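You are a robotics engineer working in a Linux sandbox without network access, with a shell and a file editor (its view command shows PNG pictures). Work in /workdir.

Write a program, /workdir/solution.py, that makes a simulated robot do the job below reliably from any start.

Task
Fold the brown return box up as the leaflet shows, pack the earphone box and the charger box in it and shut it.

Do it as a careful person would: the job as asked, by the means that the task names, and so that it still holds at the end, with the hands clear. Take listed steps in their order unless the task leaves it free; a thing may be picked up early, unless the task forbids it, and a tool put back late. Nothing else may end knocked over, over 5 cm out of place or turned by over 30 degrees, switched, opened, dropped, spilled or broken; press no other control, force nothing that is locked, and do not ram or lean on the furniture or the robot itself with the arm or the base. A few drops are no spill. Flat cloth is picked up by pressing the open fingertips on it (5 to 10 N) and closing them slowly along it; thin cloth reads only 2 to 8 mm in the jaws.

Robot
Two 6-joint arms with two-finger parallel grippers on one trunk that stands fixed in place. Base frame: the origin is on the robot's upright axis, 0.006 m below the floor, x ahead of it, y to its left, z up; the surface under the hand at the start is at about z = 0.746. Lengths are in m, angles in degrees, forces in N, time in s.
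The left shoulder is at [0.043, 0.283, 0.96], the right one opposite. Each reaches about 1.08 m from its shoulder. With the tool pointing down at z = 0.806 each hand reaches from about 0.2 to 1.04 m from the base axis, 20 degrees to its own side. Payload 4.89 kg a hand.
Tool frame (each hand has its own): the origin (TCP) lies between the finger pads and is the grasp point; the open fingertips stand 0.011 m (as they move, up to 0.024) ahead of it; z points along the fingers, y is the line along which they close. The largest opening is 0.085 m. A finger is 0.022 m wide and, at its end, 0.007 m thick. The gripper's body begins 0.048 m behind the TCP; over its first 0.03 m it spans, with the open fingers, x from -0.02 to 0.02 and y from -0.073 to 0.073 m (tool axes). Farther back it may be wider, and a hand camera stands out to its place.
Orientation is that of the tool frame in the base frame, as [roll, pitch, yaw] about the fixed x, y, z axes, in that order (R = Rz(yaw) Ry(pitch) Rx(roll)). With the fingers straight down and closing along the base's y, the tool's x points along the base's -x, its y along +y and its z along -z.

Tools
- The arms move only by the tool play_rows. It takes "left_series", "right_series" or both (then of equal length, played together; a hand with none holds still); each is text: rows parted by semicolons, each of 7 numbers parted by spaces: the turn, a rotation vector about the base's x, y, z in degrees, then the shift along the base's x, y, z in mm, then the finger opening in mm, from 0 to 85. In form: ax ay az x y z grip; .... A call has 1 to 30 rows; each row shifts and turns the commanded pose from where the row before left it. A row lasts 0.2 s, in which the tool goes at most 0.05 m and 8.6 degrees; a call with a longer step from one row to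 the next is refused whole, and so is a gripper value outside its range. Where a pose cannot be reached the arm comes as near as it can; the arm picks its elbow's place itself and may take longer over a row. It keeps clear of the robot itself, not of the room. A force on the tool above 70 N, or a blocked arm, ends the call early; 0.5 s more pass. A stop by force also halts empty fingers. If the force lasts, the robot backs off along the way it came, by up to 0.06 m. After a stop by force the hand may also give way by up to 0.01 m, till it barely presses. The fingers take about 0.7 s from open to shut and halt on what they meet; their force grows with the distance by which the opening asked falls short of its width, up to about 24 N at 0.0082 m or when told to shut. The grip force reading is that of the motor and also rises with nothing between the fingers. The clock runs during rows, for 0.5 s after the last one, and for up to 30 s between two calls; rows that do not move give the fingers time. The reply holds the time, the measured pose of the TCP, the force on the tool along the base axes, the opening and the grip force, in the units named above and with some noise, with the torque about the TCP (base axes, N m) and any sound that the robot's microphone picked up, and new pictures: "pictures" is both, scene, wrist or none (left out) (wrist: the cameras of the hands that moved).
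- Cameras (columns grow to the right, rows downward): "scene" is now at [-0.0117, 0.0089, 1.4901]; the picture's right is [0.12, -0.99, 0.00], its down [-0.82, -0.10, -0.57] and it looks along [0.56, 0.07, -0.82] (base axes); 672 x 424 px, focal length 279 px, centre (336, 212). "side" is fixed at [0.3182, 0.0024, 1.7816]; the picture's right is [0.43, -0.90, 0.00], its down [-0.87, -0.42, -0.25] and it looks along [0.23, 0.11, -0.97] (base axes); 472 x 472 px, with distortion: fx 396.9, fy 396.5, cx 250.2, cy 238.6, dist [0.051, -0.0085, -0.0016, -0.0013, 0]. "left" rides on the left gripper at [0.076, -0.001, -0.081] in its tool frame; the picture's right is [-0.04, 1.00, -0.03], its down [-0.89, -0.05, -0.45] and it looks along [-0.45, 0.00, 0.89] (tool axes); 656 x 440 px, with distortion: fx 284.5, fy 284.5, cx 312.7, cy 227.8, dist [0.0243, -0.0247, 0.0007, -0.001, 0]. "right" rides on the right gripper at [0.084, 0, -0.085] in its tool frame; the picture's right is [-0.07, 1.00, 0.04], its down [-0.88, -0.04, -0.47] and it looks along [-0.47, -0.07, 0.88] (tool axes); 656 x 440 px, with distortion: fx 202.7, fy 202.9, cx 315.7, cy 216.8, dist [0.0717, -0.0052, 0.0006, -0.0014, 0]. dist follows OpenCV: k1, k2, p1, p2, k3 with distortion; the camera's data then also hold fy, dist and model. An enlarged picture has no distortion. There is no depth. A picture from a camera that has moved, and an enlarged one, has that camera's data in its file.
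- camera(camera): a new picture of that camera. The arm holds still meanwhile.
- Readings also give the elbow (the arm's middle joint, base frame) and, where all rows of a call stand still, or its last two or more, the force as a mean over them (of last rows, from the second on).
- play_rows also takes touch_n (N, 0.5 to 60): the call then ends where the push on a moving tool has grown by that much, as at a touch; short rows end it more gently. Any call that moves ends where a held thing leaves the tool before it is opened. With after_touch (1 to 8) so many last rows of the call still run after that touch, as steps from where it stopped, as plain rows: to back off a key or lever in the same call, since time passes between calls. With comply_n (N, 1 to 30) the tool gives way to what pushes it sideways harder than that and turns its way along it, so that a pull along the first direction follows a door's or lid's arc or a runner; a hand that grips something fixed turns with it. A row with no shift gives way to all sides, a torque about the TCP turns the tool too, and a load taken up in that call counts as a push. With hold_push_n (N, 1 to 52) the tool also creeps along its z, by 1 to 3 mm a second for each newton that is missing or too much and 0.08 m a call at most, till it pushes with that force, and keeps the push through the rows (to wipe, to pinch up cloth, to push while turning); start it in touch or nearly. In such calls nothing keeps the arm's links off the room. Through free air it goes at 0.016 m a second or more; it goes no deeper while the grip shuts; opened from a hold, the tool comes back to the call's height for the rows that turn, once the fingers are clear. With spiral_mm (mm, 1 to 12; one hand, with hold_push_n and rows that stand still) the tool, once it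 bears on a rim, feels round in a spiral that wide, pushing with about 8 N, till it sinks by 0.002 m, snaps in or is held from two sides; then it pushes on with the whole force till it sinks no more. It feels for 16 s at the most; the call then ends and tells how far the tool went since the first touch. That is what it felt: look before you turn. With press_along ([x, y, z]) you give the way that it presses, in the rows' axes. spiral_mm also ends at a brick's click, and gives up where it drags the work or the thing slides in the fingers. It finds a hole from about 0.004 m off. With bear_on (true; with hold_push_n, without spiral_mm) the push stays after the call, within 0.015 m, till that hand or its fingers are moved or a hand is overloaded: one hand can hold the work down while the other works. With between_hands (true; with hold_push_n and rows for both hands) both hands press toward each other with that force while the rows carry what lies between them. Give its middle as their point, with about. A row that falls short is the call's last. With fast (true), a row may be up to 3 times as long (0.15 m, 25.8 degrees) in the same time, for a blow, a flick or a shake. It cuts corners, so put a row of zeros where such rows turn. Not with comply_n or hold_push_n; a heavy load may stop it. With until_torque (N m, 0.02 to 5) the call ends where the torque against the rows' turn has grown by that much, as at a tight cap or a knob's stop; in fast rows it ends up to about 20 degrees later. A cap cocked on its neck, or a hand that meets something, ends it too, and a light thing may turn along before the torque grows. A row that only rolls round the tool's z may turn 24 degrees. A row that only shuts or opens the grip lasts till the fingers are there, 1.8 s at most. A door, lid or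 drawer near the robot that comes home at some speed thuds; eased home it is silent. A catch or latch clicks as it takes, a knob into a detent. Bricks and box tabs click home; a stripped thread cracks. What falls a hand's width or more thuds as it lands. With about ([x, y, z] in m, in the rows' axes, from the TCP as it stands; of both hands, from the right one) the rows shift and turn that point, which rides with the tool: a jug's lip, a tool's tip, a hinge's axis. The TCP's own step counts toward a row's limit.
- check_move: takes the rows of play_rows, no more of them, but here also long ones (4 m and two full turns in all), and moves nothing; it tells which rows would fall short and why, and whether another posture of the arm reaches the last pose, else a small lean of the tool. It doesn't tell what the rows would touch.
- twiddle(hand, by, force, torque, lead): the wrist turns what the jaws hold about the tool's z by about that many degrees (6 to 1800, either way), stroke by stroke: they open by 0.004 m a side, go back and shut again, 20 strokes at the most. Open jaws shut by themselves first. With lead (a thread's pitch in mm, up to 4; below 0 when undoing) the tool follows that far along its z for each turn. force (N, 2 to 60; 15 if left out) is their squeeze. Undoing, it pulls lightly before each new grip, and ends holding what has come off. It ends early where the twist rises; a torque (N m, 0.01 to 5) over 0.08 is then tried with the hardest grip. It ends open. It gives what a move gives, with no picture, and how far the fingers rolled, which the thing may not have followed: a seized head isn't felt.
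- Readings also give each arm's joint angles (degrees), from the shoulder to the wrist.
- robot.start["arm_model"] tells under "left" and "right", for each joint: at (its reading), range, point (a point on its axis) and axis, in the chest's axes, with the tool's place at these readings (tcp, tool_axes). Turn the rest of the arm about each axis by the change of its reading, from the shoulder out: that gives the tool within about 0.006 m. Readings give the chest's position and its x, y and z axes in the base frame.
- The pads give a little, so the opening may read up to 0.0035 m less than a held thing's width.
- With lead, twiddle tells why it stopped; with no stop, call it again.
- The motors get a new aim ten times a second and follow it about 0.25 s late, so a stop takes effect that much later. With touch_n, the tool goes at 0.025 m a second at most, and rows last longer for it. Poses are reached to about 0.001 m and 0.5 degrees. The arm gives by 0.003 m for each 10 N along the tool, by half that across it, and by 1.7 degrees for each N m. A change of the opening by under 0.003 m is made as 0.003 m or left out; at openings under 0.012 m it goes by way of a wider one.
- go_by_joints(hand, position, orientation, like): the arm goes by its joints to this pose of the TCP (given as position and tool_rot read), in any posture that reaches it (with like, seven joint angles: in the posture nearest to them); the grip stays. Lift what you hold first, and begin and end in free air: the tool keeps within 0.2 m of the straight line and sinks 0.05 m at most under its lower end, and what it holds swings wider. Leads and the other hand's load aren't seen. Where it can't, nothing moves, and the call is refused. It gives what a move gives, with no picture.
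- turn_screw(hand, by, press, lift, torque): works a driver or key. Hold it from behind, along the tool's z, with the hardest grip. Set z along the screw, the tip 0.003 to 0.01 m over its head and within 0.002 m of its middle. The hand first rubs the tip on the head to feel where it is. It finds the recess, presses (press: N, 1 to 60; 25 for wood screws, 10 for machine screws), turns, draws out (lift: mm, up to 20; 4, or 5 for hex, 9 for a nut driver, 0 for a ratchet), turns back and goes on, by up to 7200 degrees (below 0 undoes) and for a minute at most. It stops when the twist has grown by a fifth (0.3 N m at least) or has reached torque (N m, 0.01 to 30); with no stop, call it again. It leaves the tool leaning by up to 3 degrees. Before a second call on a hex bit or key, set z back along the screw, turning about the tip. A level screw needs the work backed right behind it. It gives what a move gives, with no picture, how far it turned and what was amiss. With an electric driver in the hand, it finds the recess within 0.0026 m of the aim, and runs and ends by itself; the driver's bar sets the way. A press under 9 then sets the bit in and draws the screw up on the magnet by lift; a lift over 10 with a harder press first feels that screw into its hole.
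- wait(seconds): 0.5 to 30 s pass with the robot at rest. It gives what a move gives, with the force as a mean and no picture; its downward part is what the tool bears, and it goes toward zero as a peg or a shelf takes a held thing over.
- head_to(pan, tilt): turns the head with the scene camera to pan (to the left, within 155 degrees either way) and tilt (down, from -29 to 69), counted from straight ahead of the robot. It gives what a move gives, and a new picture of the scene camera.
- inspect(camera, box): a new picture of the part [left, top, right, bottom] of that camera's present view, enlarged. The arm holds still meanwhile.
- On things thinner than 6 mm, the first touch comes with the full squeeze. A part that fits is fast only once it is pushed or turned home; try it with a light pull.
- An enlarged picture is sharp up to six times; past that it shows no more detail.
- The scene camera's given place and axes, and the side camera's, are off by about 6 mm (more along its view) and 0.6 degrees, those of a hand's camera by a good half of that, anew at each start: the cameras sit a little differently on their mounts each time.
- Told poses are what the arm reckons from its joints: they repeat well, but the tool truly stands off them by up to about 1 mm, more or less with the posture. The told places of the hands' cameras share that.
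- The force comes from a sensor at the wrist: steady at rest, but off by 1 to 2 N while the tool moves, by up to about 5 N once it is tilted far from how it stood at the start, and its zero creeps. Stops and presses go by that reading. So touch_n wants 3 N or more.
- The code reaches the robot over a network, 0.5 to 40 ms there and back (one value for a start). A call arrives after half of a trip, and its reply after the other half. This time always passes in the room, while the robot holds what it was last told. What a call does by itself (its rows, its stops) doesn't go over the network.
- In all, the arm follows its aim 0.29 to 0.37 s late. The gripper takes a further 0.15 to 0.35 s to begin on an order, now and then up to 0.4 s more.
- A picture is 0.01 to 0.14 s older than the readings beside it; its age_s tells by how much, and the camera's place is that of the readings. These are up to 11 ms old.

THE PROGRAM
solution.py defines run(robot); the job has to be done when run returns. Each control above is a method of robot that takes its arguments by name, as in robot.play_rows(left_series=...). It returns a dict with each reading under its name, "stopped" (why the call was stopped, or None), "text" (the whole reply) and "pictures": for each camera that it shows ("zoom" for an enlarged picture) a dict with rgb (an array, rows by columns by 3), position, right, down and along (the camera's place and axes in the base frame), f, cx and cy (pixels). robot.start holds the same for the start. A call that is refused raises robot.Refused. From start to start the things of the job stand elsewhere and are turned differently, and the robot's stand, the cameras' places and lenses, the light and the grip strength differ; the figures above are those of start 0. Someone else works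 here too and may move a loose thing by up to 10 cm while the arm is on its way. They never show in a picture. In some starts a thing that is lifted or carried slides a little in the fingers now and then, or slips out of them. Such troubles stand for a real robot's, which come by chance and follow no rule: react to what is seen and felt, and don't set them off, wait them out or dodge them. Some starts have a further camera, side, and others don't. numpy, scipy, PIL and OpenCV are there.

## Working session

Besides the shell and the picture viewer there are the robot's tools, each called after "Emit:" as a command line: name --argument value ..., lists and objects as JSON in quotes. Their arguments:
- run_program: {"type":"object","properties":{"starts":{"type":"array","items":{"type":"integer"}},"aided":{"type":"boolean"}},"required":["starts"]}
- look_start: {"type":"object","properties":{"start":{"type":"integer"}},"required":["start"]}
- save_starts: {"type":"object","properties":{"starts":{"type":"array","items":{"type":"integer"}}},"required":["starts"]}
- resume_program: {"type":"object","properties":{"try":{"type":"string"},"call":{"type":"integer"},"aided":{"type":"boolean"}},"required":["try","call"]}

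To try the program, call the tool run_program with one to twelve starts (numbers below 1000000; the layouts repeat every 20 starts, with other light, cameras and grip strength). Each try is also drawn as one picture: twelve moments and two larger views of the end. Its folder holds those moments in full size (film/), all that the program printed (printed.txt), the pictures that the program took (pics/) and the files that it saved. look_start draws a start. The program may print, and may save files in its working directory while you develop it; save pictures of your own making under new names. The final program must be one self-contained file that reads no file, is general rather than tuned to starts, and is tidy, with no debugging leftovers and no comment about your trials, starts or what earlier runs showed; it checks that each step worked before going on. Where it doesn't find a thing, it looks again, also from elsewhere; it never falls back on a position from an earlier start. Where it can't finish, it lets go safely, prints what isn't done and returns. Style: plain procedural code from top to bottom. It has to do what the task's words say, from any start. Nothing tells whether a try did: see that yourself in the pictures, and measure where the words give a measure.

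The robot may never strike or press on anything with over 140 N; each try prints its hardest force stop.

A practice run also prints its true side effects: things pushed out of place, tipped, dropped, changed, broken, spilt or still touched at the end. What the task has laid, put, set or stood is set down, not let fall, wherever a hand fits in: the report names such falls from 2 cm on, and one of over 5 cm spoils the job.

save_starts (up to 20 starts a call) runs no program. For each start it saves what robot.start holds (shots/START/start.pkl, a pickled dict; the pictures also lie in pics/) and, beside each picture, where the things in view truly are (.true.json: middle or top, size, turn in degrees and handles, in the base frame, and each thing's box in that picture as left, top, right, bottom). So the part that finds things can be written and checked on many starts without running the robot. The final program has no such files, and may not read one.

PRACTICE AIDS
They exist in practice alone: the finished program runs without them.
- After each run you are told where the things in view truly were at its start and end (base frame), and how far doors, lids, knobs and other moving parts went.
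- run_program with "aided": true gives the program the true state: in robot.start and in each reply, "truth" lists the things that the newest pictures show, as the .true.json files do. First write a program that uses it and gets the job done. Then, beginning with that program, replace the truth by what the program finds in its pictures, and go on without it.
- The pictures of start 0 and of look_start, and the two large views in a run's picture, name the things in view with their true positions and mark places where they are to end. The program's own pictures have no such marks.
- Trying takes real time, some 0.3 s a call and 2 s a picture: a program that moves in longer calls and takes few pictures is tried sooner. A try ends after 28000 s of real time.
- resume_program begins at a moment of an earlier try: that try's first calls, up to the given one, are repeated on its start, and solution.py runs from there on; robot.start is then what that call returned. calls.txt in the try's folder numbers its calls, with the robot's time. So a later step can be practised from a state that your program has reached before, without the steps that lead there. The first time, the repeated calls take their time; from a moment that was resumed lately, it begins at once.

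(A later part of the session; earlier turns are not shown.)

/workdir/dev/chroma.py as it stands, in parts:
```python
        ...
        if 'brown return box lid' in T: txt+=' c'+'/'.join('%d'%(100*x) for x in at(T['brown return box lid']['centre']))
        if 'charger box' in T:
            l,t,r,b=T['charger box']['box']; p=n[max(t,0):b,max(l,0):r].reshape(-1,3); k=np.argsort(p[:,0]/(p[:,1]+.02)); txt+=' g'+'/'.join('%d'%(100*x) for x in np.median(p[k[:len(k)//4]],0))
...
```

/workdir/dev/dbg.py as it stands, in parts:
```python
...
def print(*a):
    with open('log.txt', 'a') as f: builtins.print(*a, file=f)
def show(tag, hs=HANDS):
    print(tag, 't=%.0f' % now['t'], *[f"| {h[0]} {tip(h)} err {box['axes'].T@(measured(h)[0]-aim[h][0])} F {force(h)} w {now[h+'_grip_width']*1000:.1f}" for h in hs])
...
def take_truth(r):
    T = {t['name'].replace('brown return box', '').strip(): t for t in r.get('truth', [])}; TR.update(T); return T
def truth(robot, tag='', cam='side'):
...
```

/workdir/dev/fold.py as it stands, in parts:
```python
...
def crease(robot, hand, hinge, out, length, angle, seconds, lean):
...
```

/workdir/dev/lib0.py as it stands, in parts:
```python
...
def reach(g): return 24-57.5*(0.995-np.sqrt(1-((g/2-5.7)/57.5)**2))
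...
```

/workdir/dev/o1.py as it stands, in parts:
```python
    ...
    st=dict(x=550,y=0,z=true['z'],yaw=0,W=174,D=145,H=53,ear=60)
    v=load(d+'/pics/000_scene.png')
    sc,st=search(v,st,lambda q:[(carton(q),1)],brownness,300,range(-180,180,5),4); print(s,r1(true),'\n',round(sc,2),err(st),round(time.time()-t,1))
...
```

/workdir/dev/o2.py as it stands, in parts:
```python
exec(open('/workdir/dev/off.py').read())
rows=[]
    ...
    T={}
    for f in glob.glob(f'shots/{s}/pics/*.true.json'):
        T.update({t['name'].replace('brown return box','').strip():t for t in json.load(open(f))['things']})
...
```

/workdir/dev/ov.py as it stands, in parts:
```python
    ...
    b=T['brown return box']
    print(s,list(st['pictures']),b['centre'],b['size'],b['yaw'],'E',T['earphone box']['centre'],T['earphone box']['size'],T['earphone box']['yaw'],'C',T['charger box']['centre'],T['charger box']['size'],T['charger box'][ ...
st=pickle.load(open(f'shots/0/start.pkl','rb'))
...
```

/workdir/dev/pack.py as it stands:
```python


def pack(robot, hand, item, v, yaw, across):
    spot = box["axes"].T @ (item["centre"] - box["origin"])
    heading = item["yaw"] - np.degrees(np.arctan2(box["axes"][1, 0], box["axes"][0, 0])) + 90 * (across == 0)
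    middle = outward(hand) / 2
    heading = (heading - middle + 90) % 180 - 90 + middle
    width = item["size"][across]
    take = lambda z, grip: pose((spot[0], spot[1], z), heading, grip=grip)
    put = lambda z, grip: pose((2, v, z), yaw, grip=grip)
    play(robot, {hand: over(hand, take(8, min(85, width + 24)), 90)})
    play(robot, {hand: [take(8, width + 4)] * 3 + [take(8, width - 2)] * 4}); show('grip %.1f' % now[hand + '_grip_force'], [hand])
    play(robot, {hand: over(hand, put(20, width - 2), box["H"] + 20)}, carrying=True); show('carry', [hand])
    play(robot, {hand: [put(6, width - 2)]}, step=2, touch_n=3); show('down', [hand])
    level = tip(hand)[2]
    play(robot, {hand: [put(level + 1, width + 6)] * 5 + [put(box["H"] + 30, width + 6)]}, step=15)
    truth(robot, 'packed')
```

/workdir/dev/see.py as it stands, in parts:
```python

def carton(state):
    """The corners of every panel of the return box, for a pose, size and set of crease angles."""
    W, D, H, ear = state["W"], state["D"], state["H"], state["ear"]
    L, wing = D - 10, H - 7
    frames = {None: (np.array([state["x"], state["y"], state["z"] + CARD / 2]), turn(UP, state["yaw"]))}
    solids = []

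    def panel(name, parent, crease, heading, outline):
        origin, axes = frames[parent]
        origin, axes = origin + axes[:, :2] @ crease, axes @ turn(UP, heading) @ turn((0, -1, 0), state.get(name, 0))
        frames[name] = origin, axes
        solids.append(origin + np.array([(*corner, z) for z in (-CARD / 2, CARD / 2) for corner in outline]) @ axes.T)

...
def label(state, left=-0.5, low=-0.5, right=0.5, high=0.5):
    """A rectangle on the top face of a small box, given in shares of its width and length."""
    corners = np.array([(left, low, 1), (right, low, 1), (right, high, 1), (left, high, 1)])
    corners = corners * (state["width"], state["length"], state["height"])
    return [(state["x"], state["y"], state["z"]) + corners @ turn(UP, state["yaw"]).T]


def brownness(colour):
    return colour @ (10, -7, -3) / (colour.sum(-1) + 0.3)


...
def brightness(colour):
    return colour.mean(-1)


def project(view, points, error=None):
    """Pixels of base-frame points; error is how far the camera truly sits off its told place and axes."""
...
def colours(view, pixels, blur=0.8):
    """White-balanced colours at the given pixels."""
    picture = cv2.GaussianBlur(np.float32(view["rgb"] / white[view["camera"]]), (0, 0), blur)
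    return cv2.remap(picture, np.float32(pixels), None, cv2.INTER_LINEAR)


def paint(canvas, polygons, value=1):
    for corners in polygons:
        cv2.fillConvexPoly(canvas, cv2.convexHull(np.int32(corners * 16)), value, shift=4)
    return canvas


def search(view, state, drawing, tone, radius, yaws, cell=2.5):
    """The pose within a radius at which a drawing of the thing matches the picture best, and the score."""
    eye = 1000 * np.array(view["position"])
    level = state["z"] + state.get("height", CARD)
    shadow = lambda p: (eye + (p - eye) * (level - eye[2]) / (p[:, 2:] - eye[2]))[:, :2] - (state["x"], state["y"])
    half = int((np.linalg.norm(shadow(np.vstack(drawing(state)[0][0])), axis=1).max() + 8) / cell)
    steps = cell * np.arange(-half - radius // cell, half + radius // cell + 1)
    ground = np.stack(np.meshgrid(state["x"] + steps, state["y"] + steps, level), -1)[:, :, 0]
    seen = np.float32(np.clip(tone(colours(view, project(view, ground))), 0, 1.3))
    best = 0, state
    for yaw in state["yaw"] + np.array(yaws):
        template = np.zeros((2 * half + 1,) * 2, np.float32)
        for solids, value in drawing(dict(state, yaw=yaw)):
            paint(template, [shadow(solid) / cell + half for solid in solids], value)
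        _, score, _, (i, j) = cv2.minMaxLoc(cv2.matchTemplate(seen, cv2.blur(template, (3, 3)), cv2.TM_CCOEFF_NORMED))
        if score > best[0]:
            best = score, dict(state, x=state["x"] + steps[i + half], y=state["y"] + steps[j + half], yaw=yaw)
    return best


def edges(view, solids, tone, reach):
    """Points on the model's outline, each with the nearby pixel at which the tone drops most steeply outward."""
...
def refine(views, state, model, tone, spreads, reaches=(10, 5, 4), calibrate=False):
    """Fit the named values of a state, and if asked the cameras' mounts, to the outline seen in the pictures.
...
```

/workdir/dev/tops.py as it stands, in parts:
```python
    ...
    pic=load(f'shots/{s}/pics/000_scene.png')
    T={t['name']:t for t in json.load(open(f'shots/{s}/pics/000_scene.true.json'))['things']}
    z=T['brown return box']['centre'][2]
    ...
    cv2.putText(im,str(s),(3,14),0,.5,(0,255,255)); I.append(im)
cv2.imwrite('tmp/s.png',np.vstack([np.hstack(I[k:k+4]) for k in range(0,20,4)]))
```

View /workdir/tmp/o.png

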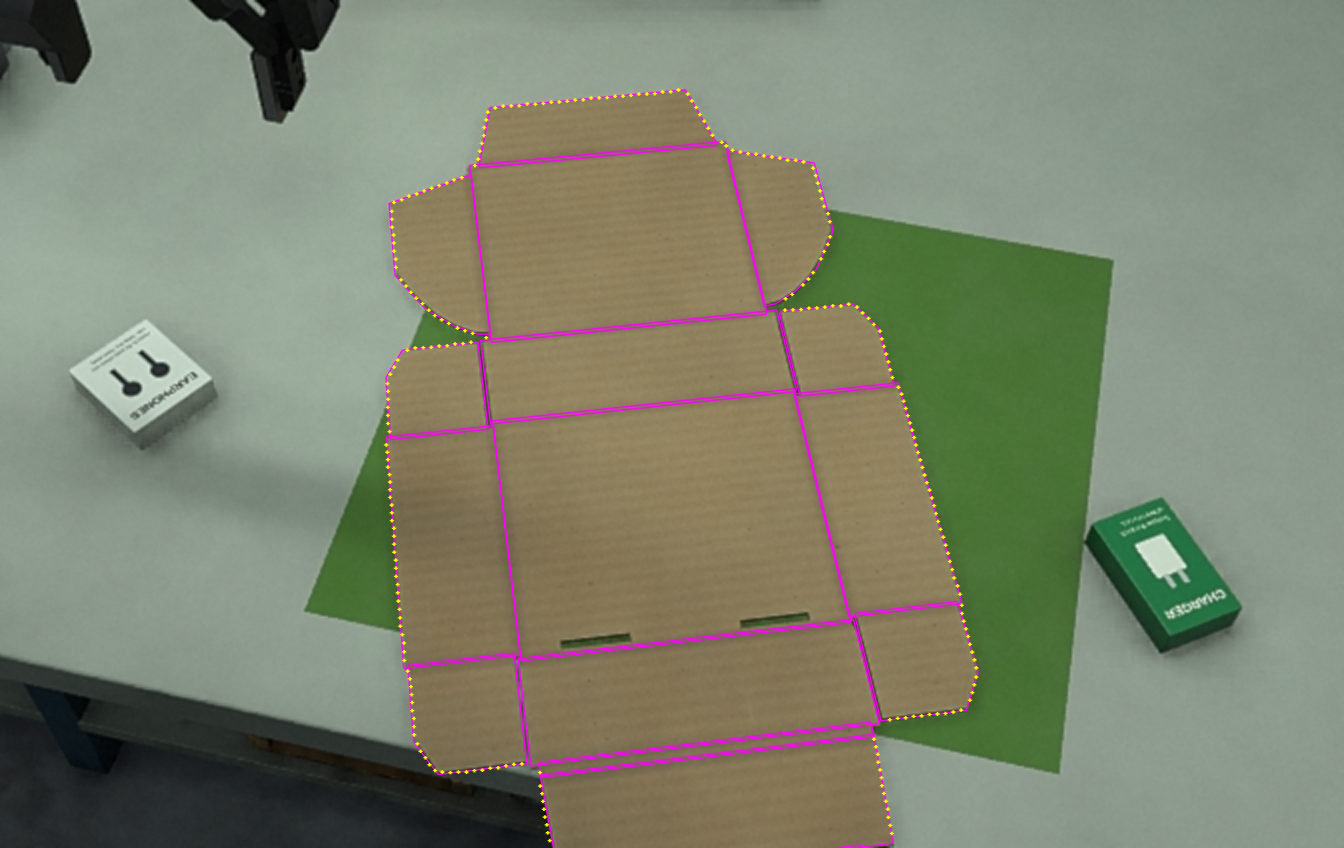

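```bash
cd /workdir && mkdir -p dev/old && cp dev/motion.py dev/fold.py dev/lid.py dev/pack.py dev/dbg.py dev/old/ && cat > dev/head.py <<'E'
"""Folds the return box up, packs the earphone box and the charger box in it and shuts it.

Lengths are in mm and angles in degrees. Most places are given in the box's frame: its origin lies on
the table under the middle of the base panel, u points to the lid, v to the left and z up.
W, D and H are the box's width, depth and height from crease to crease.
"""
import re

import cv2
import numpy as np
from scipy.ndimage import distance_transform_edt, map_coordinates
from scipy.optimize import least_squares
from scipy.spatial.transform import Rotation

HANDS = ("left", "right")
SIDE = {"left": 1, "right": -1}
OTHER = {"left": "right", "right": "left"}
OUTWARD = {"left": -90, "right": 90}  # the yaw that turns a hand's camera away from the other hand
UP = np.array([0.0, 0.0, 1.0])
DOWN = [0, 0, -1]
FINGERS_DOWN = np.diag([-1.0, 1.0, -1.0])
FINGERTIP = np.array([(a * x, b * y, z) for x, y, z in ((11, 6, 0), (7, 13, -7)) for a in (-1, 1) for b in (-1, 1)])
MOUNT_SPREAD = np.array([6, 6, 10, 0.6, 0.6, 0.6])
CARD = 2.6

now = {}    # the newest readings
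aim = {}    # each hand's commanded pose: place of the TCP, rotation, opening
white = {}  # each camera's colour of the bare table
mount = {}  # each camera's error of place and axes
box = {}    # the return box: place, yaw, size and the angle of each crease
items = {}  # the two small boxes: place, yaw and size


class Trouble(Exception):
    """A step has not worked."""
E
cat > dev/motion.py <<'E'


# ---------------------------------------------------------------- moving the hands

def turn(axis, degrees):
    return Rotation.from_rotvec(np.multiply(axis, degrees, dtype=float), degrees=True).as_matrix()


def cos(degrees):
    return np.cos(np.radians(degrees))


def sin(degrees):
    return np.sin(np.radians(degrees))


def to_base(points, state=box):
    return np.asarray(points, float) @ turn(UP, -state["yaw"]) + (state["x"], state["y"], state["z"])


def to_box(points):
    return (points - to_base((0, 0, 0))) @ turn(UP, box["yaw"])


def note(reply):
    heard = " ".join(re.findall(r"heard:.*", reply.get("text", "")))
    now.update(reply, clicks=now.get("clicks", 0) + heard.count("click"))
    now.update(reply.get("pictures") or {})
    return reply


def measured(hand):
    rotation = Rotation.from_euler("xyz", now[hand + "_tool_rot"], degrees=True).as_matrix()
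    return np.array(now[hand + "_position"]) * 1000, rotation


def sync(hand):
    aim[hand] = measured(hand) + (aim[hand][2],)


def tip_ahead(grip):
    """How far the fingertips stand ahead of the TCP at an opening."""
    return 24 - 57.5 * (0.995 - np.sqrt(1 - ((grip / 2 - 5.7) / 57.5) ** 2))


def tip(hand):
    place, rotation = measured(hand)
    return to_box(place + rotation[:, 2] * tip_ahead(aim[hand][2]))


def force(hand):
    return np.array(now[hand + "_force"]) @ turn(UP, box["yaw"])


def pose(point, yaw=0, lean=(0, 0), grip=0):
    """The hand with its fingertips at a point, its wrist leaning by so many degrees toward u and v."""
    rotation = turn(UP, box["yaw"]) @ turn((-lean[1], lean[0], 0), 1) @ turn(UP, yaw) @ FINGERS_DOWN
    return to_base(point) - rotation[:, 2] * tip_ahead(grip), rotation, grip


def touching(point, normal, yaw, lean, gap=0):
    """The shut hand with its nearest corner a gap away from a plane."""
    corners = FINGERTIP @ pose(point, yaw, lean)[1].T @ turn(UP, box["yaw"])
    return pose(np.add(point, np.multiply(normal, gap - min(corners @ normal))), yaw, lean)


def shifted(start, shift):
    return start[0] + turn(UP, box["yaw"]) @ shift, start[1], start[2]


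def at_height(start, height):
    return shifted(start, UP * (height - to_box(start[0] + start[1][:, 2] * tip_ahead(start[2]))[2]))


def between(a, b, share):
    swing = Rotation.from_matrix(b[1] @ a[1].T).as_rotvec(degrees=True)
    return a[0] + (b[0] - a[0]) * share, turn(swing, share) @ a[1], a[2] + (b[2] - a[2]) * share


def over(hand, goal, height=90):
    """A path up, across and down to a goal."""
    sync(hand)
    return [at_height(aim[hand], max(height, tip(hand)[2])), at_height(goal, height), goal]


def play(robot, paths, step=35, swing=7, loaded=False, carrying=False, **options):
    """Lead hands through lists of poses and return why they stopped early, if they did.

    A loaded hand goes on from its commanded pose, so that it keeps its press; a free one from where it is."""
    if not loaded:
        for hand in paths:
            sync(hand)
    last = {hand: aim[hand] for hand in paths}
    rows = []
    for i in range(max(len(path) for path in paths.values())):
        goal = {hand: path[min(i, len(path) - 1)] for hand, path in paths.items()}
        count = 1 + int(max(max(np.linalg.norm(goal[h][0] - last[h][0]) / step,
                                np.degrees(Rotation.from_matrix(goal[h][1] @ last[h][1].T).magnitude()) / swing)
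                            for h in paths))
        rows += [{h: between(last[h], goal[h], (k + 1) / count) for h in paths} for k in range(count)]
        last = goal
    while rows:
        series = {}
        for hand in paths:
            lines = []
            for row in rows[:30]:
                place, rotation, grip = row[hand]
                swung = Rotation.from_matrix(rotation @ aim[hand][1].T).as_rotvec(degrees=True)
                lines.append(" ".join("%.3f" % x for x in (*swung, *(place - aim[hand][0]), np.clip(grip, 0, 85))))
                aim[hand] = row[hand]
            series[hand + "_series"] = "; ".join(lines)
        reply = note(robot.play_rows(**series, **options))
        short = re.search(r"out of reach.*?row (\d+)", reply["text"])
        let_go = re.search(r"row (\d+).*left the tool", reply["stopped"] or "")
        if short or reply["stopped"]:
            for hand in paths:
                sync(hand)
            if reply["stopped"] and (carrying or not let_go):
                return reply["stopped"]
            rest = rows[int((short or let_go).group(1)):]
            if short and not rest:
                return "out of reach"
            paths = {hand: [row[hand] for row in rest or rows[-1:]] for hand in paths}
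            return play(robot, paths, carrying=carrying, **options)
        rows = rows[30:]
    return None


def dwell(robot, hand, seconds):
    play(robot, {hand: [aim[hand]] * int(seconds * 5)}, loaded=True)


def touch_down(robot, hand, goal, start=26):
    """Lower a hand from above a goal until it touches something; returns whether it did."""
    play(robot, {hand: over(hand, shifted(goal, UP * start), 110)})
    return bool(play(robot, {hand: [goal]}, step=2, touch_n=3.5))


def park(robot, hand, yaw=0, height=140):
    """Take a hand aside, to its own side of the box."""
    play(robot, {hand: over(hand, pose((0, SIDE[hand] * 250, height), yaw), height)})


def stand_back(robot, hands=HANDS):
    """Take hands high up and out of the scene camera's view of the work."""
    for hand in hands:
        rest = np.array([400, 400 * SIDE[hand], box["z"] + 280]), FINGERS_DOWN, aim[hand][2]
        if np.linalg.norm(measured(hand)[0] - rest[0]) > 20:
            play(robot, {hand: over(hand, rest, 220)}, step=45)
E
cat > dev/find.py <<'E'


# ---------------------------------------------------------------- finding things

def look(robot, camera):
    return dict(note(robot.camera(camera=camera))["pictures"][camera], camera=camera)


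def close_up(robot, points, margin):
    """An enlarged scene picture that shows the points with a margin round them."""
    around = np.vstack([points + (a * margin, b * margin, 0) for a in (-1, 1) for b in (-1, 1)])
    size = np.array(now["scene"]["rgb"].shape[1::-1])
    pixels = project(dict(now["scene"], camera="scene"), around)
    first = np.clip(pixels.min(0), 0, size - 40)
    last = np.clip(pixels.max(0), first + 40, size)
    reply = note(robot.inspect(camera="scene", box=[int(x) for x in (*first, *last)]))
    return dict(reply["pictures"]["zoom"], camera="scene")


def from_above(robot, hand, place, yaw):
    """A picture by a hand's camera, with the open hand high over a place."""
    stand_back(robot, [OTHER[hand]])
    goal = lambda angle: (np.append(place[:2], box["z"] + 275), turn(UP, angle) @ FINGERS_DOWN, 85)
    halfway = (yaw + Rotation.from_matrix(measured(hand)[1] @ FINGERS_DOWN).as_rotvec(degrees=True)[2]) / 2
    play(robot, {hand: over(hand, goal(halfway), 220) + [goal(yaw)] * 3}, step=45, swing=8.5)
    return look(robot, hand)


def viewpoints(robot, state, corners):
    """Pictures in which to seek a thing, ever farther afield, each with the middle and radius of the search."""
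    yield close_up(robot, corners, 35), state, 25
    yield close_up(robot, corners, 120), state, 120
    stand_back(robot)
    middle = dict(state, x=560, y=0)
    yield close_up(robot, to_base([(0, 0, 0)], middle), 450), middle, 520
    for hand in HANDS:
        near = dict(state, x=np.clip(state["x"], 380, 700), y=np.clip(state["y"] * SIDE[hand], -100, 500) * SIDE[hand])
        for spot in (near, dict(middle, y=300 * SIDE[hand])):
            yield from_above(robot, hand, to_base((0, 0, 0), spot), OUTWARD[hand]), spot, 300


def locate(robot):
    """Find where the return box stands, in its present shape. Returns the picture."""
    bent = {name: 4 for name in box if name.endswith(("side", "wing", "wall", "lid", "flap")) and box[name]}
    for view, state, radius in viewpoints(robot, dict(box), np.vstack(carton(box))):
        yaws = range(-9, 10, 3) if radius < 100 else range(-48, 49, 3)
        score, state = search(view, state, lambda s: [(carton(s), 1)], brownness, radius, yaws, 3)
        print('  locate', radius, round(score, 2), end=' ')  #DBG
        if score > 0.55:
            support, state = refine([view], state, carton, brownness, dict(bent, x=10, y=10, yaw=3))
            print('support %.2f moved' % support, to_box(to_base((0, 0, 0), state))[:2], '%.1f' % (state['yaw'] - box['yaw']), end=' ')  #DBG
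            if support > 0.5:
                box.update(state)
                check_box(view)  #DBG
                return view
    raise Trouble("the return box is not to be seen")


def read_crease(view, name, angles):
    """Note and return the one of the angles at which a crease explains the card in a picture best."""
    colour = colours(view, np.dstack(np.meshgrid(*map(np.arange, view["rgb"].shape[1::-1]))))
    card = np.where(brownness(colour) > 0.5, 1.0, -1.0 * (brightness(colour) > 0.3))
    covered = lambda angle: paint(np.zeros(card.shape), [project(view, solid) for solid in carton({**box, name: angle})])
    box[name] = max(angles, key=lambda angle: np.sum(card * covered(angle)) - abs(angle - box.get(name, 0)))
    print('  crease', name, box[name])  #DBG
    return box[name]


def earphone_drawing(state):
    buds = [label(state, x - w, low, x + w, high)[0] for x in (-0.18, 0.18)
            for w, low, high in ((0.08, 0.01, 0.15), (0.03, -0.22, 0))]
    return [(block(state), -0.15), (label(state), 0.4), (label(state, -0.4, 0.31, 0.4, 0.38), 0), (buds, -0.4)]


def charger_drawing(state):
    return [(block(state), 0.8), (label(state), 1), (label(state, -0.2, -0.22, 0.2, 0.1), 0)]


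def find_item(robot, name):
    """Find a small box by the print on its top, and measure it in a close picture."""
    drawing, model, tone = {"earphone box": (earphone_drawing, label, brightness),
                            "charger box": (charger_drawing, block, greenness)}[name]
    for view, state, radius in viewpoints(robot, items[name], block(items[name])[0]):
        score, state = search(view, state, drawing, tone, radius, range(-180, 180, 10), 2)
        if radius > 100 and view["camera"] == "scene":
            view = close_up(robot, block(state)[0], 35)
        score, state = search(view, state, drawing, tone, 10, range(-180, 180, 4), 1.5)
        print('  find', name, radius, round(score, 2), end=' ')  #DBG
        if score > 0.55:
            support, state = refine([view], state, model, tone, dict(x=5, y=5, yaw=5, width=5, length=6), (10, 6, 4))
            print('support %.2f' % support, end=' ')  #DBG
            if support > 0.6:
                items[name] = state
                check_item(name)  #DBG
                return state
    raise Trouble(f"the {name} is not to be seen")


def survey(robot):
    """Find and measure the flat blank, and use it to learn how the cameras truly sit."""
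    spreads = dict(x=30, y=30, yaw=10, W=20, D=20, H=8, ear=5)
    reaches = (30, 20, 10, 5, 4)

    def measure():
        stand_back(robot)
        for pan in (0, 30, -30):
            note(robot.head_to(pan=pan, tilt=56))
            score, state = search(dict(now["scene"], camera="scene"), box, lambda s: [(carton(s), 1)],
                                  brownness, 400, range(-180, 180, 5), 4)
            view = close_up(robot, np.vstack(carton(state)), 40)
            support, state = refine([view], state, carton, brownness, spreads, reaches)
            if score > 0.7 and support > 0.7:
                box.update(state, yaw=(state["yaw"] + 180) % 360 - 180)
                return view
        raise Trouble("the flat return box is not to be seen")

    measure()
    if not touch_down(robot, "left", pose((40, 0, -20)), 60):
        raise Trouble("the table is not to be felt")
    box["z"] += tip("left")[2] - CARD
    measure()
    before = np.vstack(carton(box))
    views = [from_above(robot, hand, to_base((u, 0, 0)), box["yaw"] + side * OUTWARD[hand])
             for hand in HANDS for u, side in ((60, -1), (150, 1), (-30, 1))]
    views.append(measure())
    if np.abs(np.vstack(carton(box)) - before).max() > 3:
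        raise Trouble("the blank has moved while it was measured")
    support, state = refine(views, box, carton, brownness, spreads, reaches, calibrate=True)
    if support < 0.6:
        raise Trouble("the pictures of the blank disagree")
    box.update(state)
    print('survey %.2f' % support, r1(box), *mount.values()); check_box(views[-1])  #DBG


# ---------------------------------------------------------------- making room

def room_map(view, cell=4):
    """A function that tells how far base-frame points lie from the table's edge or anything on the table."""
    disc = lambda size: cv2.getStructuringElement(cv2.MORPH_ELLIPSE, (size // cell | 1,) * 2)
    corner = np.array([100, -600])
    pixels = project(view, np.dstack([*np.mgrid[100:1100:cell, -600:600:cell], np.full((1000 // cell, 1200 // cell), box["z"])]))
    colour = colours(view, pixels, 1.2)
    light = brightness(colour)
    bare = (light > 0.5) & (light > 0.85 * cv2.morphologyEx(light, cv2.MORPH_CLOSE, disc(36))) & (brownness(colour) < 0.5)
    mat = (colour[..., 1] > 1.15 * np.maximum(colour[..., 0], colour[..., 2])) & (light > 0.3)
    own = paint(np.zeros(view["rgb"].shape[:2], np.uint8), [project(view, solid) for solid in carton(box)])
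    own = cv2.remap(own, np.float32(pixels), None, cv2.INTER_NEAREST)
    free = bare | (cv2.dilate(np.uint8(mat), disc(20)) > 0) | (cv2.dilate(own, disc(28)) > 0) & (light > 0.4)
    room = cell * (distance_transform_edt(free) - distance_transform_edt(~free))
    DEBUG['free'] = free, colour  #DBG
    return lambda points: map_coordinates(room, np.moveaxis(points[..., :2] - corner, -1, 0) / cell, order=1)


def best_place(view):
    """The pose nearby at which the box faces the robot, within easy reach and with room for the fingers."""
    W, D, H = box["W"], box["D"], box["H"]
    room = room_map(view)
    rim = np.vstack([to_box(np.vstack([solid, (solid + np.roll(solid, 1, 0)) / 2])) for solid in carton(box)])
    rim = np.unique(np.round(rim / 12) * (12, 12, 0), axis=0)
    fingers = [(u, s * (W / 2 + H + beyond), 0) for s in (-1, 1) for u, beyond in ((0, 20), (1.1 * D + H - 6, 10))]
    fingers += [(rim[:, 0].max() + 20, -40, 0), (rim[:, 0].min() - 20, 20, 0)]
    points = np.vstack([rim, fingers])
    wanted = np.append(np.full(len(rim), 18), np.full(len(fingers), 32))
    on_table = points[:, 0] > -D / 2 - H

    def cost(state):
        places = to_base(points, state)
        gaps = np.where(on_table, room(places), np.inf)
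        for item in items.values():
            beyond = abs((places - to_base((0, 0, 0), item)) @ turn(UP, item["yaw"]))[:, :2]
            gaps = np.minimum(gaps, (beyond - (item["width"] / 2, item["length"] / 2)).max(1))
        front = to_base((-D / 2, 0, 0), state)
        awkward = max(0, 385 - front[0]) / 5, max(0, front[0] - 430) / 20, front[1] / 30, state["yaw"] / 3
        return np.sum(np.maximum(wanted - gaps, 0) ** 2) + np.sum(np.square(awkward))

    places = [dict(box, x=x, y=y, yaw=yaw) for x in range(400, 561, 10) for y in range(-150, 151, 10) for yaw in range(-16, 17, 4)]
    best = min(places, key=lambda s: cost(s) + ((s["x"] - box["x"]) ** 2 + (s["y"] - box["y"]) ** 2) / 1500)
    print('room: cost %.0f at' % cost(box), *[round(box[k]) for k in ('x', 'y', 'yaw')], '-> %.0f at' % cost(best), *[best[k] for k in ('x', 'y', 'yaw')])  #DBG
    return best if cost(best) < cost(box) - 15 else None


def make_room(robot):
    """Slide the box, under two spread fingertips, to where it can be folded freely."""
    stand_back(robot)
    for _ in range(3):
        locate(robot)
        for name in items:
            find_item(robot, name)
        goal = best_place(close_up(robot, np.array([(580, 0, box["z"])]), 370))
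        if not goal:
            return
        hand = "left" if box["y"] > 0 else "right"
        spread = lambda z: pose((box["D"] / 2 - 35, 0, z), grip=60)
        touch_down(robot, hand, spread(-3))
        level = tip(hand)[2]
        box.update(goal)
        play(robot, {hand: [aim[hand]] * 2 + [spread(level)] * 3}, step=8, swing=2, hold_push_n=10, press_along=DOWN)
        show('slid', [hand])  #DBG
        stand_back(robot)
    locate(robot)
E
python3 - <<'E'
s=open('/workdir/dev/see.py').read()
s=s.replace('''

def carton(state):''','''

# ---------------------------------------------------------------- fitting shapes to pictures

def carton(state):''',1)
s=s.replace('''    corners = corners * (state["width"], state["length"], state["height"])
    return [(state["x"], state["y"], state["z"]) + corners @ turn(UP, state["yaw"]).T]
''','''    return [to_base(corners * (state["width"], state["length"], state["height"]), state)]


def block(state):
    top = label(state)[0]
    return [np.vstack([top, top - UP * state["height"]])]
''')
s=s.replace('''(np.array([state["x"], state["y"], state["z"] + CARD / 2]), turn(UP, state["yaw"]))''','''(to_base(UP * CARD / 2, state), turn(UP, state["yaw"]))''')
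s=s.replace("radius, yaws, cell=2.5)","radius, yaws, cell)")
open('/workdir/dev/see.py','w').write(s)
E
cat > dev/off.py <<'E'
import sys,json,pickle,glob,time; sys.path.insert(0,'/workdir/dev')
from ortho import load as _load
for _f in ('head','motion','see','find'): exec(open(f'/workdir/dev/{_f}.py').read())
DEBUG={}
np.set_printoptions(suppress=True, precision=1, linewidth=200)
def load(f):
    cam=f.split('_')[-1][:-4]; return dict(_load(f),camera='scene' if cam=='zoom' else cam)
def setup(d):
    for cam in ('scene','left','right'):
        px=load(f'{d}/pics/000_{cam}.png')['rgb'].reshape(-1,3); m=px.min(1); white[cam]=np.median(px[m>=np.percentile(m,70)],0); mount[cam]=np.zeros(6)
def draw(view,solids,tone=None):
    im=cv2.resize(view['rgb'][:,:,::-1],None,fx=2,fy=2,interpolation=cv2.INTER_CUBIC)
    for s in solids: cv2.polylines(im,[cv2.convexHull(np.int32((project(view,s)*2+.5)*16))],True,(255,0,255),1,cv2.LINE_AA,4)
    if tone:
        for p in edges(view,solids,tone,4)[2]: cv2.circle(im,tuple(np.int32((p*2+.5)*16)),20,(0,255,255),-1,cv2.LINE_AA,4)
    return im
def r1(d): return {k:round(float(v),1) for k,v in d.items()}
E
cat > dev/o3.py <<'E'
exec(open('/workdir/dev/off.py').read())
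I=[]
for s in range(20):
    d=f'shots/{s}'; setup(d); v=load(d+'/pics/000_scene.png')
    T={t['name']:t for t in json.load(open(d+'/pics/000_scene.true.json'))['things']}; z=T['brown return box']['foot_top_z'][0]*1000
    box.clear(); box.update(x=560,y=0,z=z,yaw=0,W=174,D=145,H=53,ear=58)
    sc,st=search(v,box,lambda q:[(carton(q),1)],brownness,400,range(-180,180,5),4)
    sp,st=refine([v],st,carton,brownness,dict(x=30,y=30,yaw=10,W=20,D=20,H=8,ear=8),(12,8,4,4)); box.update(st)
    txt='%d %.2f %.2f'%(s,sc,sp)
    for n,w,l,dr,tone in (('earphone box',55,63,earphone_drawing,brightness),('charger box',46,78,charger_drawing,greenness)):
        sc,it=search(v,dict(x=560,y=0,z=z,yaw=0,width=w,length=l,height=18),dr,tone,520,range(-180,180,10),2); items[n]=it
        txt+=' | %.2f %.0f %.0f %.0f'%(sc,it['x']-T[n]['centre'][0]*1000,it['y']-T[n]['centre'][1]*1000,(it['yaw']-T[n]['yaw']+180)%360-180)
    print(txt,end=' '); t=time.time(); g=best_place(v) or box
    free,col=DEBUG['free']; im=np.uint8(np.clip(col[:,:,::-1]*170,0,255)); im[~free]=im[~free]//2+np.uint8([0,0,120]); im=im.copy()
    for so in carton(g): cv2.polylines(im,[cv2.convexHull(np.int32((so[:,1::-1]-(-600,100))*4))],True,(255,0,0),1,cv2.LINE_AA,4)
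    im=im[::-1,::-1].copy(); cv2.putText(im,str(s),(3,14),0,.5,(0,255,255)); I.append(im)
print(time.time()-t)
cv2.imwrite('tmp/s.png',np.vstack([np.hstack(I[k:k+5]) for k in range(0,20,5)]))
E
python3 dev/o3.py
```

```text
0 0.95 0.94 | 0.72 9 4 -3 | 1.00 -96 491 -75 room: cost 1369 at 502 5 33 -> 0 at 500 0 0
1 0.98 1.00 | 0.78 9 11 -2 | 0.93 12 12 3 room: cost 32 at 541 19 -16 -> 1 at 510 20 0
2 0.98 1.00 | 0.53 -557 -828 125 | 1.00 -5 247 12 room: cost 324 at 538 100 -10 -> 7 at 510 -70 -4
3 0.96 1.00 | 0.82 -5 -13 -4 | 1.00 -270 -212 129 room: cost 98 at 440 -57 -28 -> 1 at 460 -20 0
4 0.97 1.00 | 0.71 1 -11 -3 | 1.00 -10 -142 -138 room: cost 25 at 576 22 10 -> 1 at 520 10 0
5 0.97 1.00 | 0.64 -14 -4 -1 | 1.00 -19 174 -43 room: cost 8 at 453 -75 3 -> 5 at 460 -70 0
6 0.97 0.98 | 0.70 -18 11 0 | 1.00 481 -339 53 room: cost 1025 at 471 125 23 -> 3 at 470 50 0
7 0.92 1.00 | 0.89 -3 -3 0 | 1.00 113 -150 8 room: cost 2 at 463 -14 4 -> 0 at 460 -10 0
8 0.94 1.00 | 0.68 0 3 -4 | 1.00 -89 285 -178 room: cost 296 at 467 60 -35 -> 18 at 560 -90 -4
9 0.93 1.00 | 0.61 -4 1 3 | 1.00 150 103 137 room: cost 101 at 477 -75 -25 -> 14 at 440 30 4
10 0.97 1.00 | 0.79 1 -1 0 | 0.97 83 389 132 room: cost 4583 at 514 -32 16 -> 6 at 490 -70 -4
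11 0.96 1.00 | 0.89 12 -5 1 | 1.00 2 -126 -97 room: cost 87 at 545 -52 -27 -> 1 at 510 -20 0
12 0.97 1.00 | 0.57 3 -5 4 | 1.00 47 134 145 room: cost 497 at 517 -68 -21 -> 10 at 510 -90 -4
13 0.92 1.00 | 0.90 -10 10 1 | 0.96 140 405 40 room: cost 1055 at 497 -28 33 -> 3 at 500 -50 0
14 0.94 1.00 | 0.83 -9 -7 -2 | 1.00 46 148 -22 room: cost 1201 at 474 45 -20 -> 27 at 560 -120 0
15 0.98 1.00 | 0.78 -4 8 -1 | 1.00 236 77 143 room: cost 2644 at 513 10 -4 -> 2 at 460 20 -4
16 0.94 1.00 | 0.50 23 4 -1 | 1.00 164 -101 178 room: cost 93 at 599 -26 -25 -> 2 at 530 -10 0
17 0.99 1.00 | 0.71 9 -1 0 | 1.00 161 68 -36 room: cost 393 at 509 -71 -35 -> 2 at 460 30 4
18 0.93 1.00 | 0.83 2 12 -1 | 1.00 91 -126 -145 room: cost 127 at 555 43 32 -> 1 at 510 20 0
19 0.96 1.00 | 0.87 0 -1 -1 | 1.00 329 -35 -43 room: cost 16 at 484 -21 -12 -> 0 at 480 -10 0
0.4015834331512451
```

View /workdir/tmp/s.png

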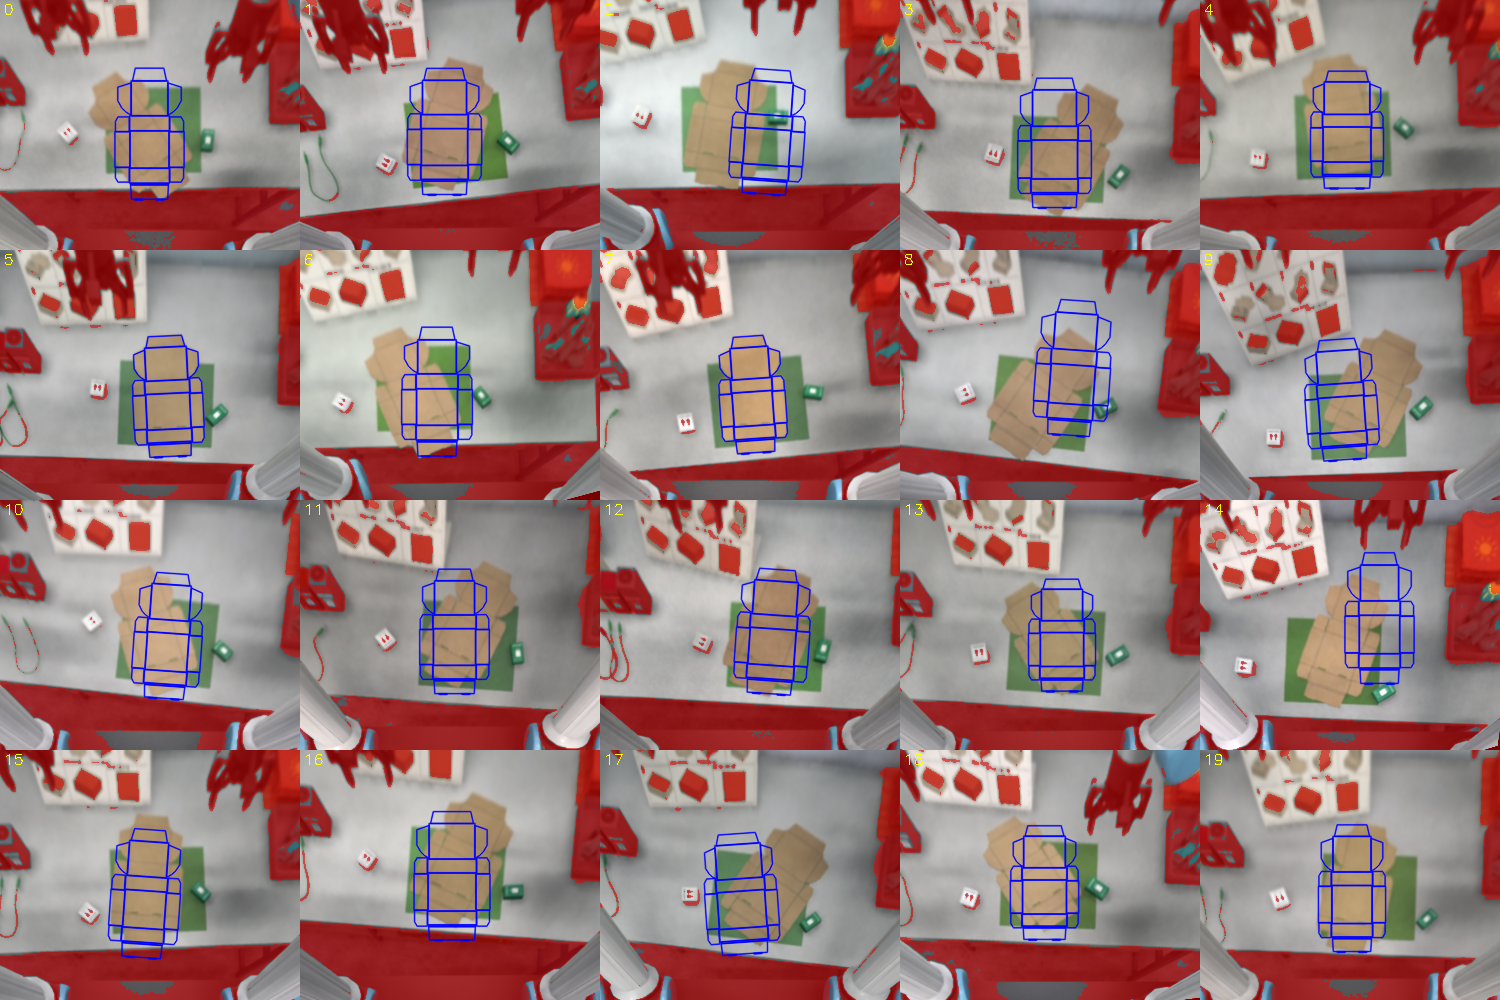

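```bash
cd /workdir && python3 - <<'E'
s=open('dev/see.py').read()
old=s[s.index("    best = 0, state\n"):s.index("        if score > best[0]:")]
new='''    window = (2 * half + 1,) * 2
    contrast = np.sqrt(cv2.blur(seen ** 2, window) - cv2.blur(seen, window) ** 2 + 0.002)[half:-half, half:-half]
    best = 0, state
    for yaw in state["yaw"] + np.array(yaws):
        template = np.zeros(window, np.float32)
        for solids, value in drawing(dict(state, yaw=yaw)):
            paint(template, [shadow(solid) / cell + half for solid in solids], value)
        template = cv2.blur(template, (3, 3))
        match = cv2.matchTemplate(seen, template / template.std() / template.size, cv2.TM_CCOEFF) / contrast
        _, score, _, (i, j) = cv2.minMaxLoc(match)
'''
open('dev/see.py','w').write(s.replace(old,new))
s=open('dev/find.py').read()
s=s.replace("(light > 0.85 * cv2.morphologyEx(light, cv2.MORPH_CLOSE, disc(36)))","(cv2.erode(light, disc(12)) > 0.91 * cv2.dilate(light, disc(12)))").replace("disc(20)) > 0","disc(28)) > 0")
open('dev/find.py','w').write(s)
E
python3 dev/o3.py
```

```text
0 0.94 0.94 | 0.69 9 4 -3 | 0.83 4 3 -5 room: cost 1526 at 502 5 33 -> 0 at 500 0 0
1 0.97 1.00 | 0.75 9 11 -2 | 0.91 12 12 3 room: cost 32 at 541 19 -16 -> 1 at 510 20 0
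2 0.97 1.00 | 0.52 -557 -828 125 | 0.86 1 5 -8 room: cost 264 at 538 100 -10 -> 11 at 520 90 4
3 0.96 1.00 | 0.77 -5 -13 -4 | 0.89 0 -6 -1 room: cost 135 at 440 -57 -28 -> 1 at 460 -30 0
4 0.96 1.00 | 0.67 1 -11 -3 | 0.81 6 -10 2 room: cost 132 at 576 22 10 -> 1 at 520 10 0
5 0.96 1.00 | 0.62 -14 -4 -1 | 0.85 -17 2 -3 room: cost 238 at 453 -75 3 -> 1 at 460 -30 0
6 0.96 0.98 | 0.66 -18 11 0 | 0.84 -11 11 3 room: cost 1057 at 471 125 23 -> 9 at 480 90 0
7 0.92 1.00 | 0.86 -3 -3 0 | 0.85 -5 0 -2 room: cost 29 at 463 -14 4 -> 0 at 460 -10 0
8 0.93 1.00 | 0.65 0 3 -4 | 0.91 -5 -3 2 room: cost 159 at 467 60 -35 -> 0 at 490 20 0
9 0.92 1.00 | 0.58 -4 1 3 | 0.91 -2 1 -3 room: cost 75 at 477 -75 -25 -> 9 at 450 -40 -8
10 0.96 1.00 | 0.75 1 -1 0 | 0.81 -5 1 2 room: cost 33 at 514 -32 16 -> 0 at 500 -10 0
11 0.95 1.00 | 0.86 12 -5 1 | 0.83 14 -2 3 room: cost 87 at 545 -52 -27 -> 0 at 480 -10 0
12 0.96 1.00 | 0.54 3 -5 4 | 0.85 3 -2 -5 room: cost 761 at 517 -68 -21 -> 4 at 460 -40 0
13 0.90 1.00 | 0.86 -10 10 1 | 0.90 -6 15 0 room: cost 125 at 497 -28 33 -> 0 at 480 -20 0
14 0.94 1.00 | 0.81 -9 -7 -2 | 0.90 -6 -2 -2 room: cost 49 at 474 45 -20 -> 2 at 500 20 -4
15 0.97 1.00 | 0.75 -4 8 -1 | 0.86 -6 15 -7 room: cost 8 at 513 10 -4 -> 3 at 520 20 -4
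16 0.93 1.00 | 0.49 23 4 -1 | 0.87 24 1 -2 room: cost 118 at 599 -26 -25 -> 1 at 530 0 0
17 0.98 1.00 | 0.67 9 -1 0 | 0.80 3 -2 -6 room: cost 928 at 509 -71 -35 -> 0 at 500 -20 0
18 0.92 1.00 | 0.80 2 12 -1 | 0.93 -3 8 5 room: cost 335 at 555 43 32 -> 0 at 500 20 0
19 0.95 1.00 | 0.84 0 -1 -1 | 0.85 3 3 7 room: cost 164 at 484 -21 -12 -> 7 at 500 -80 0
0.41319704055786133
```

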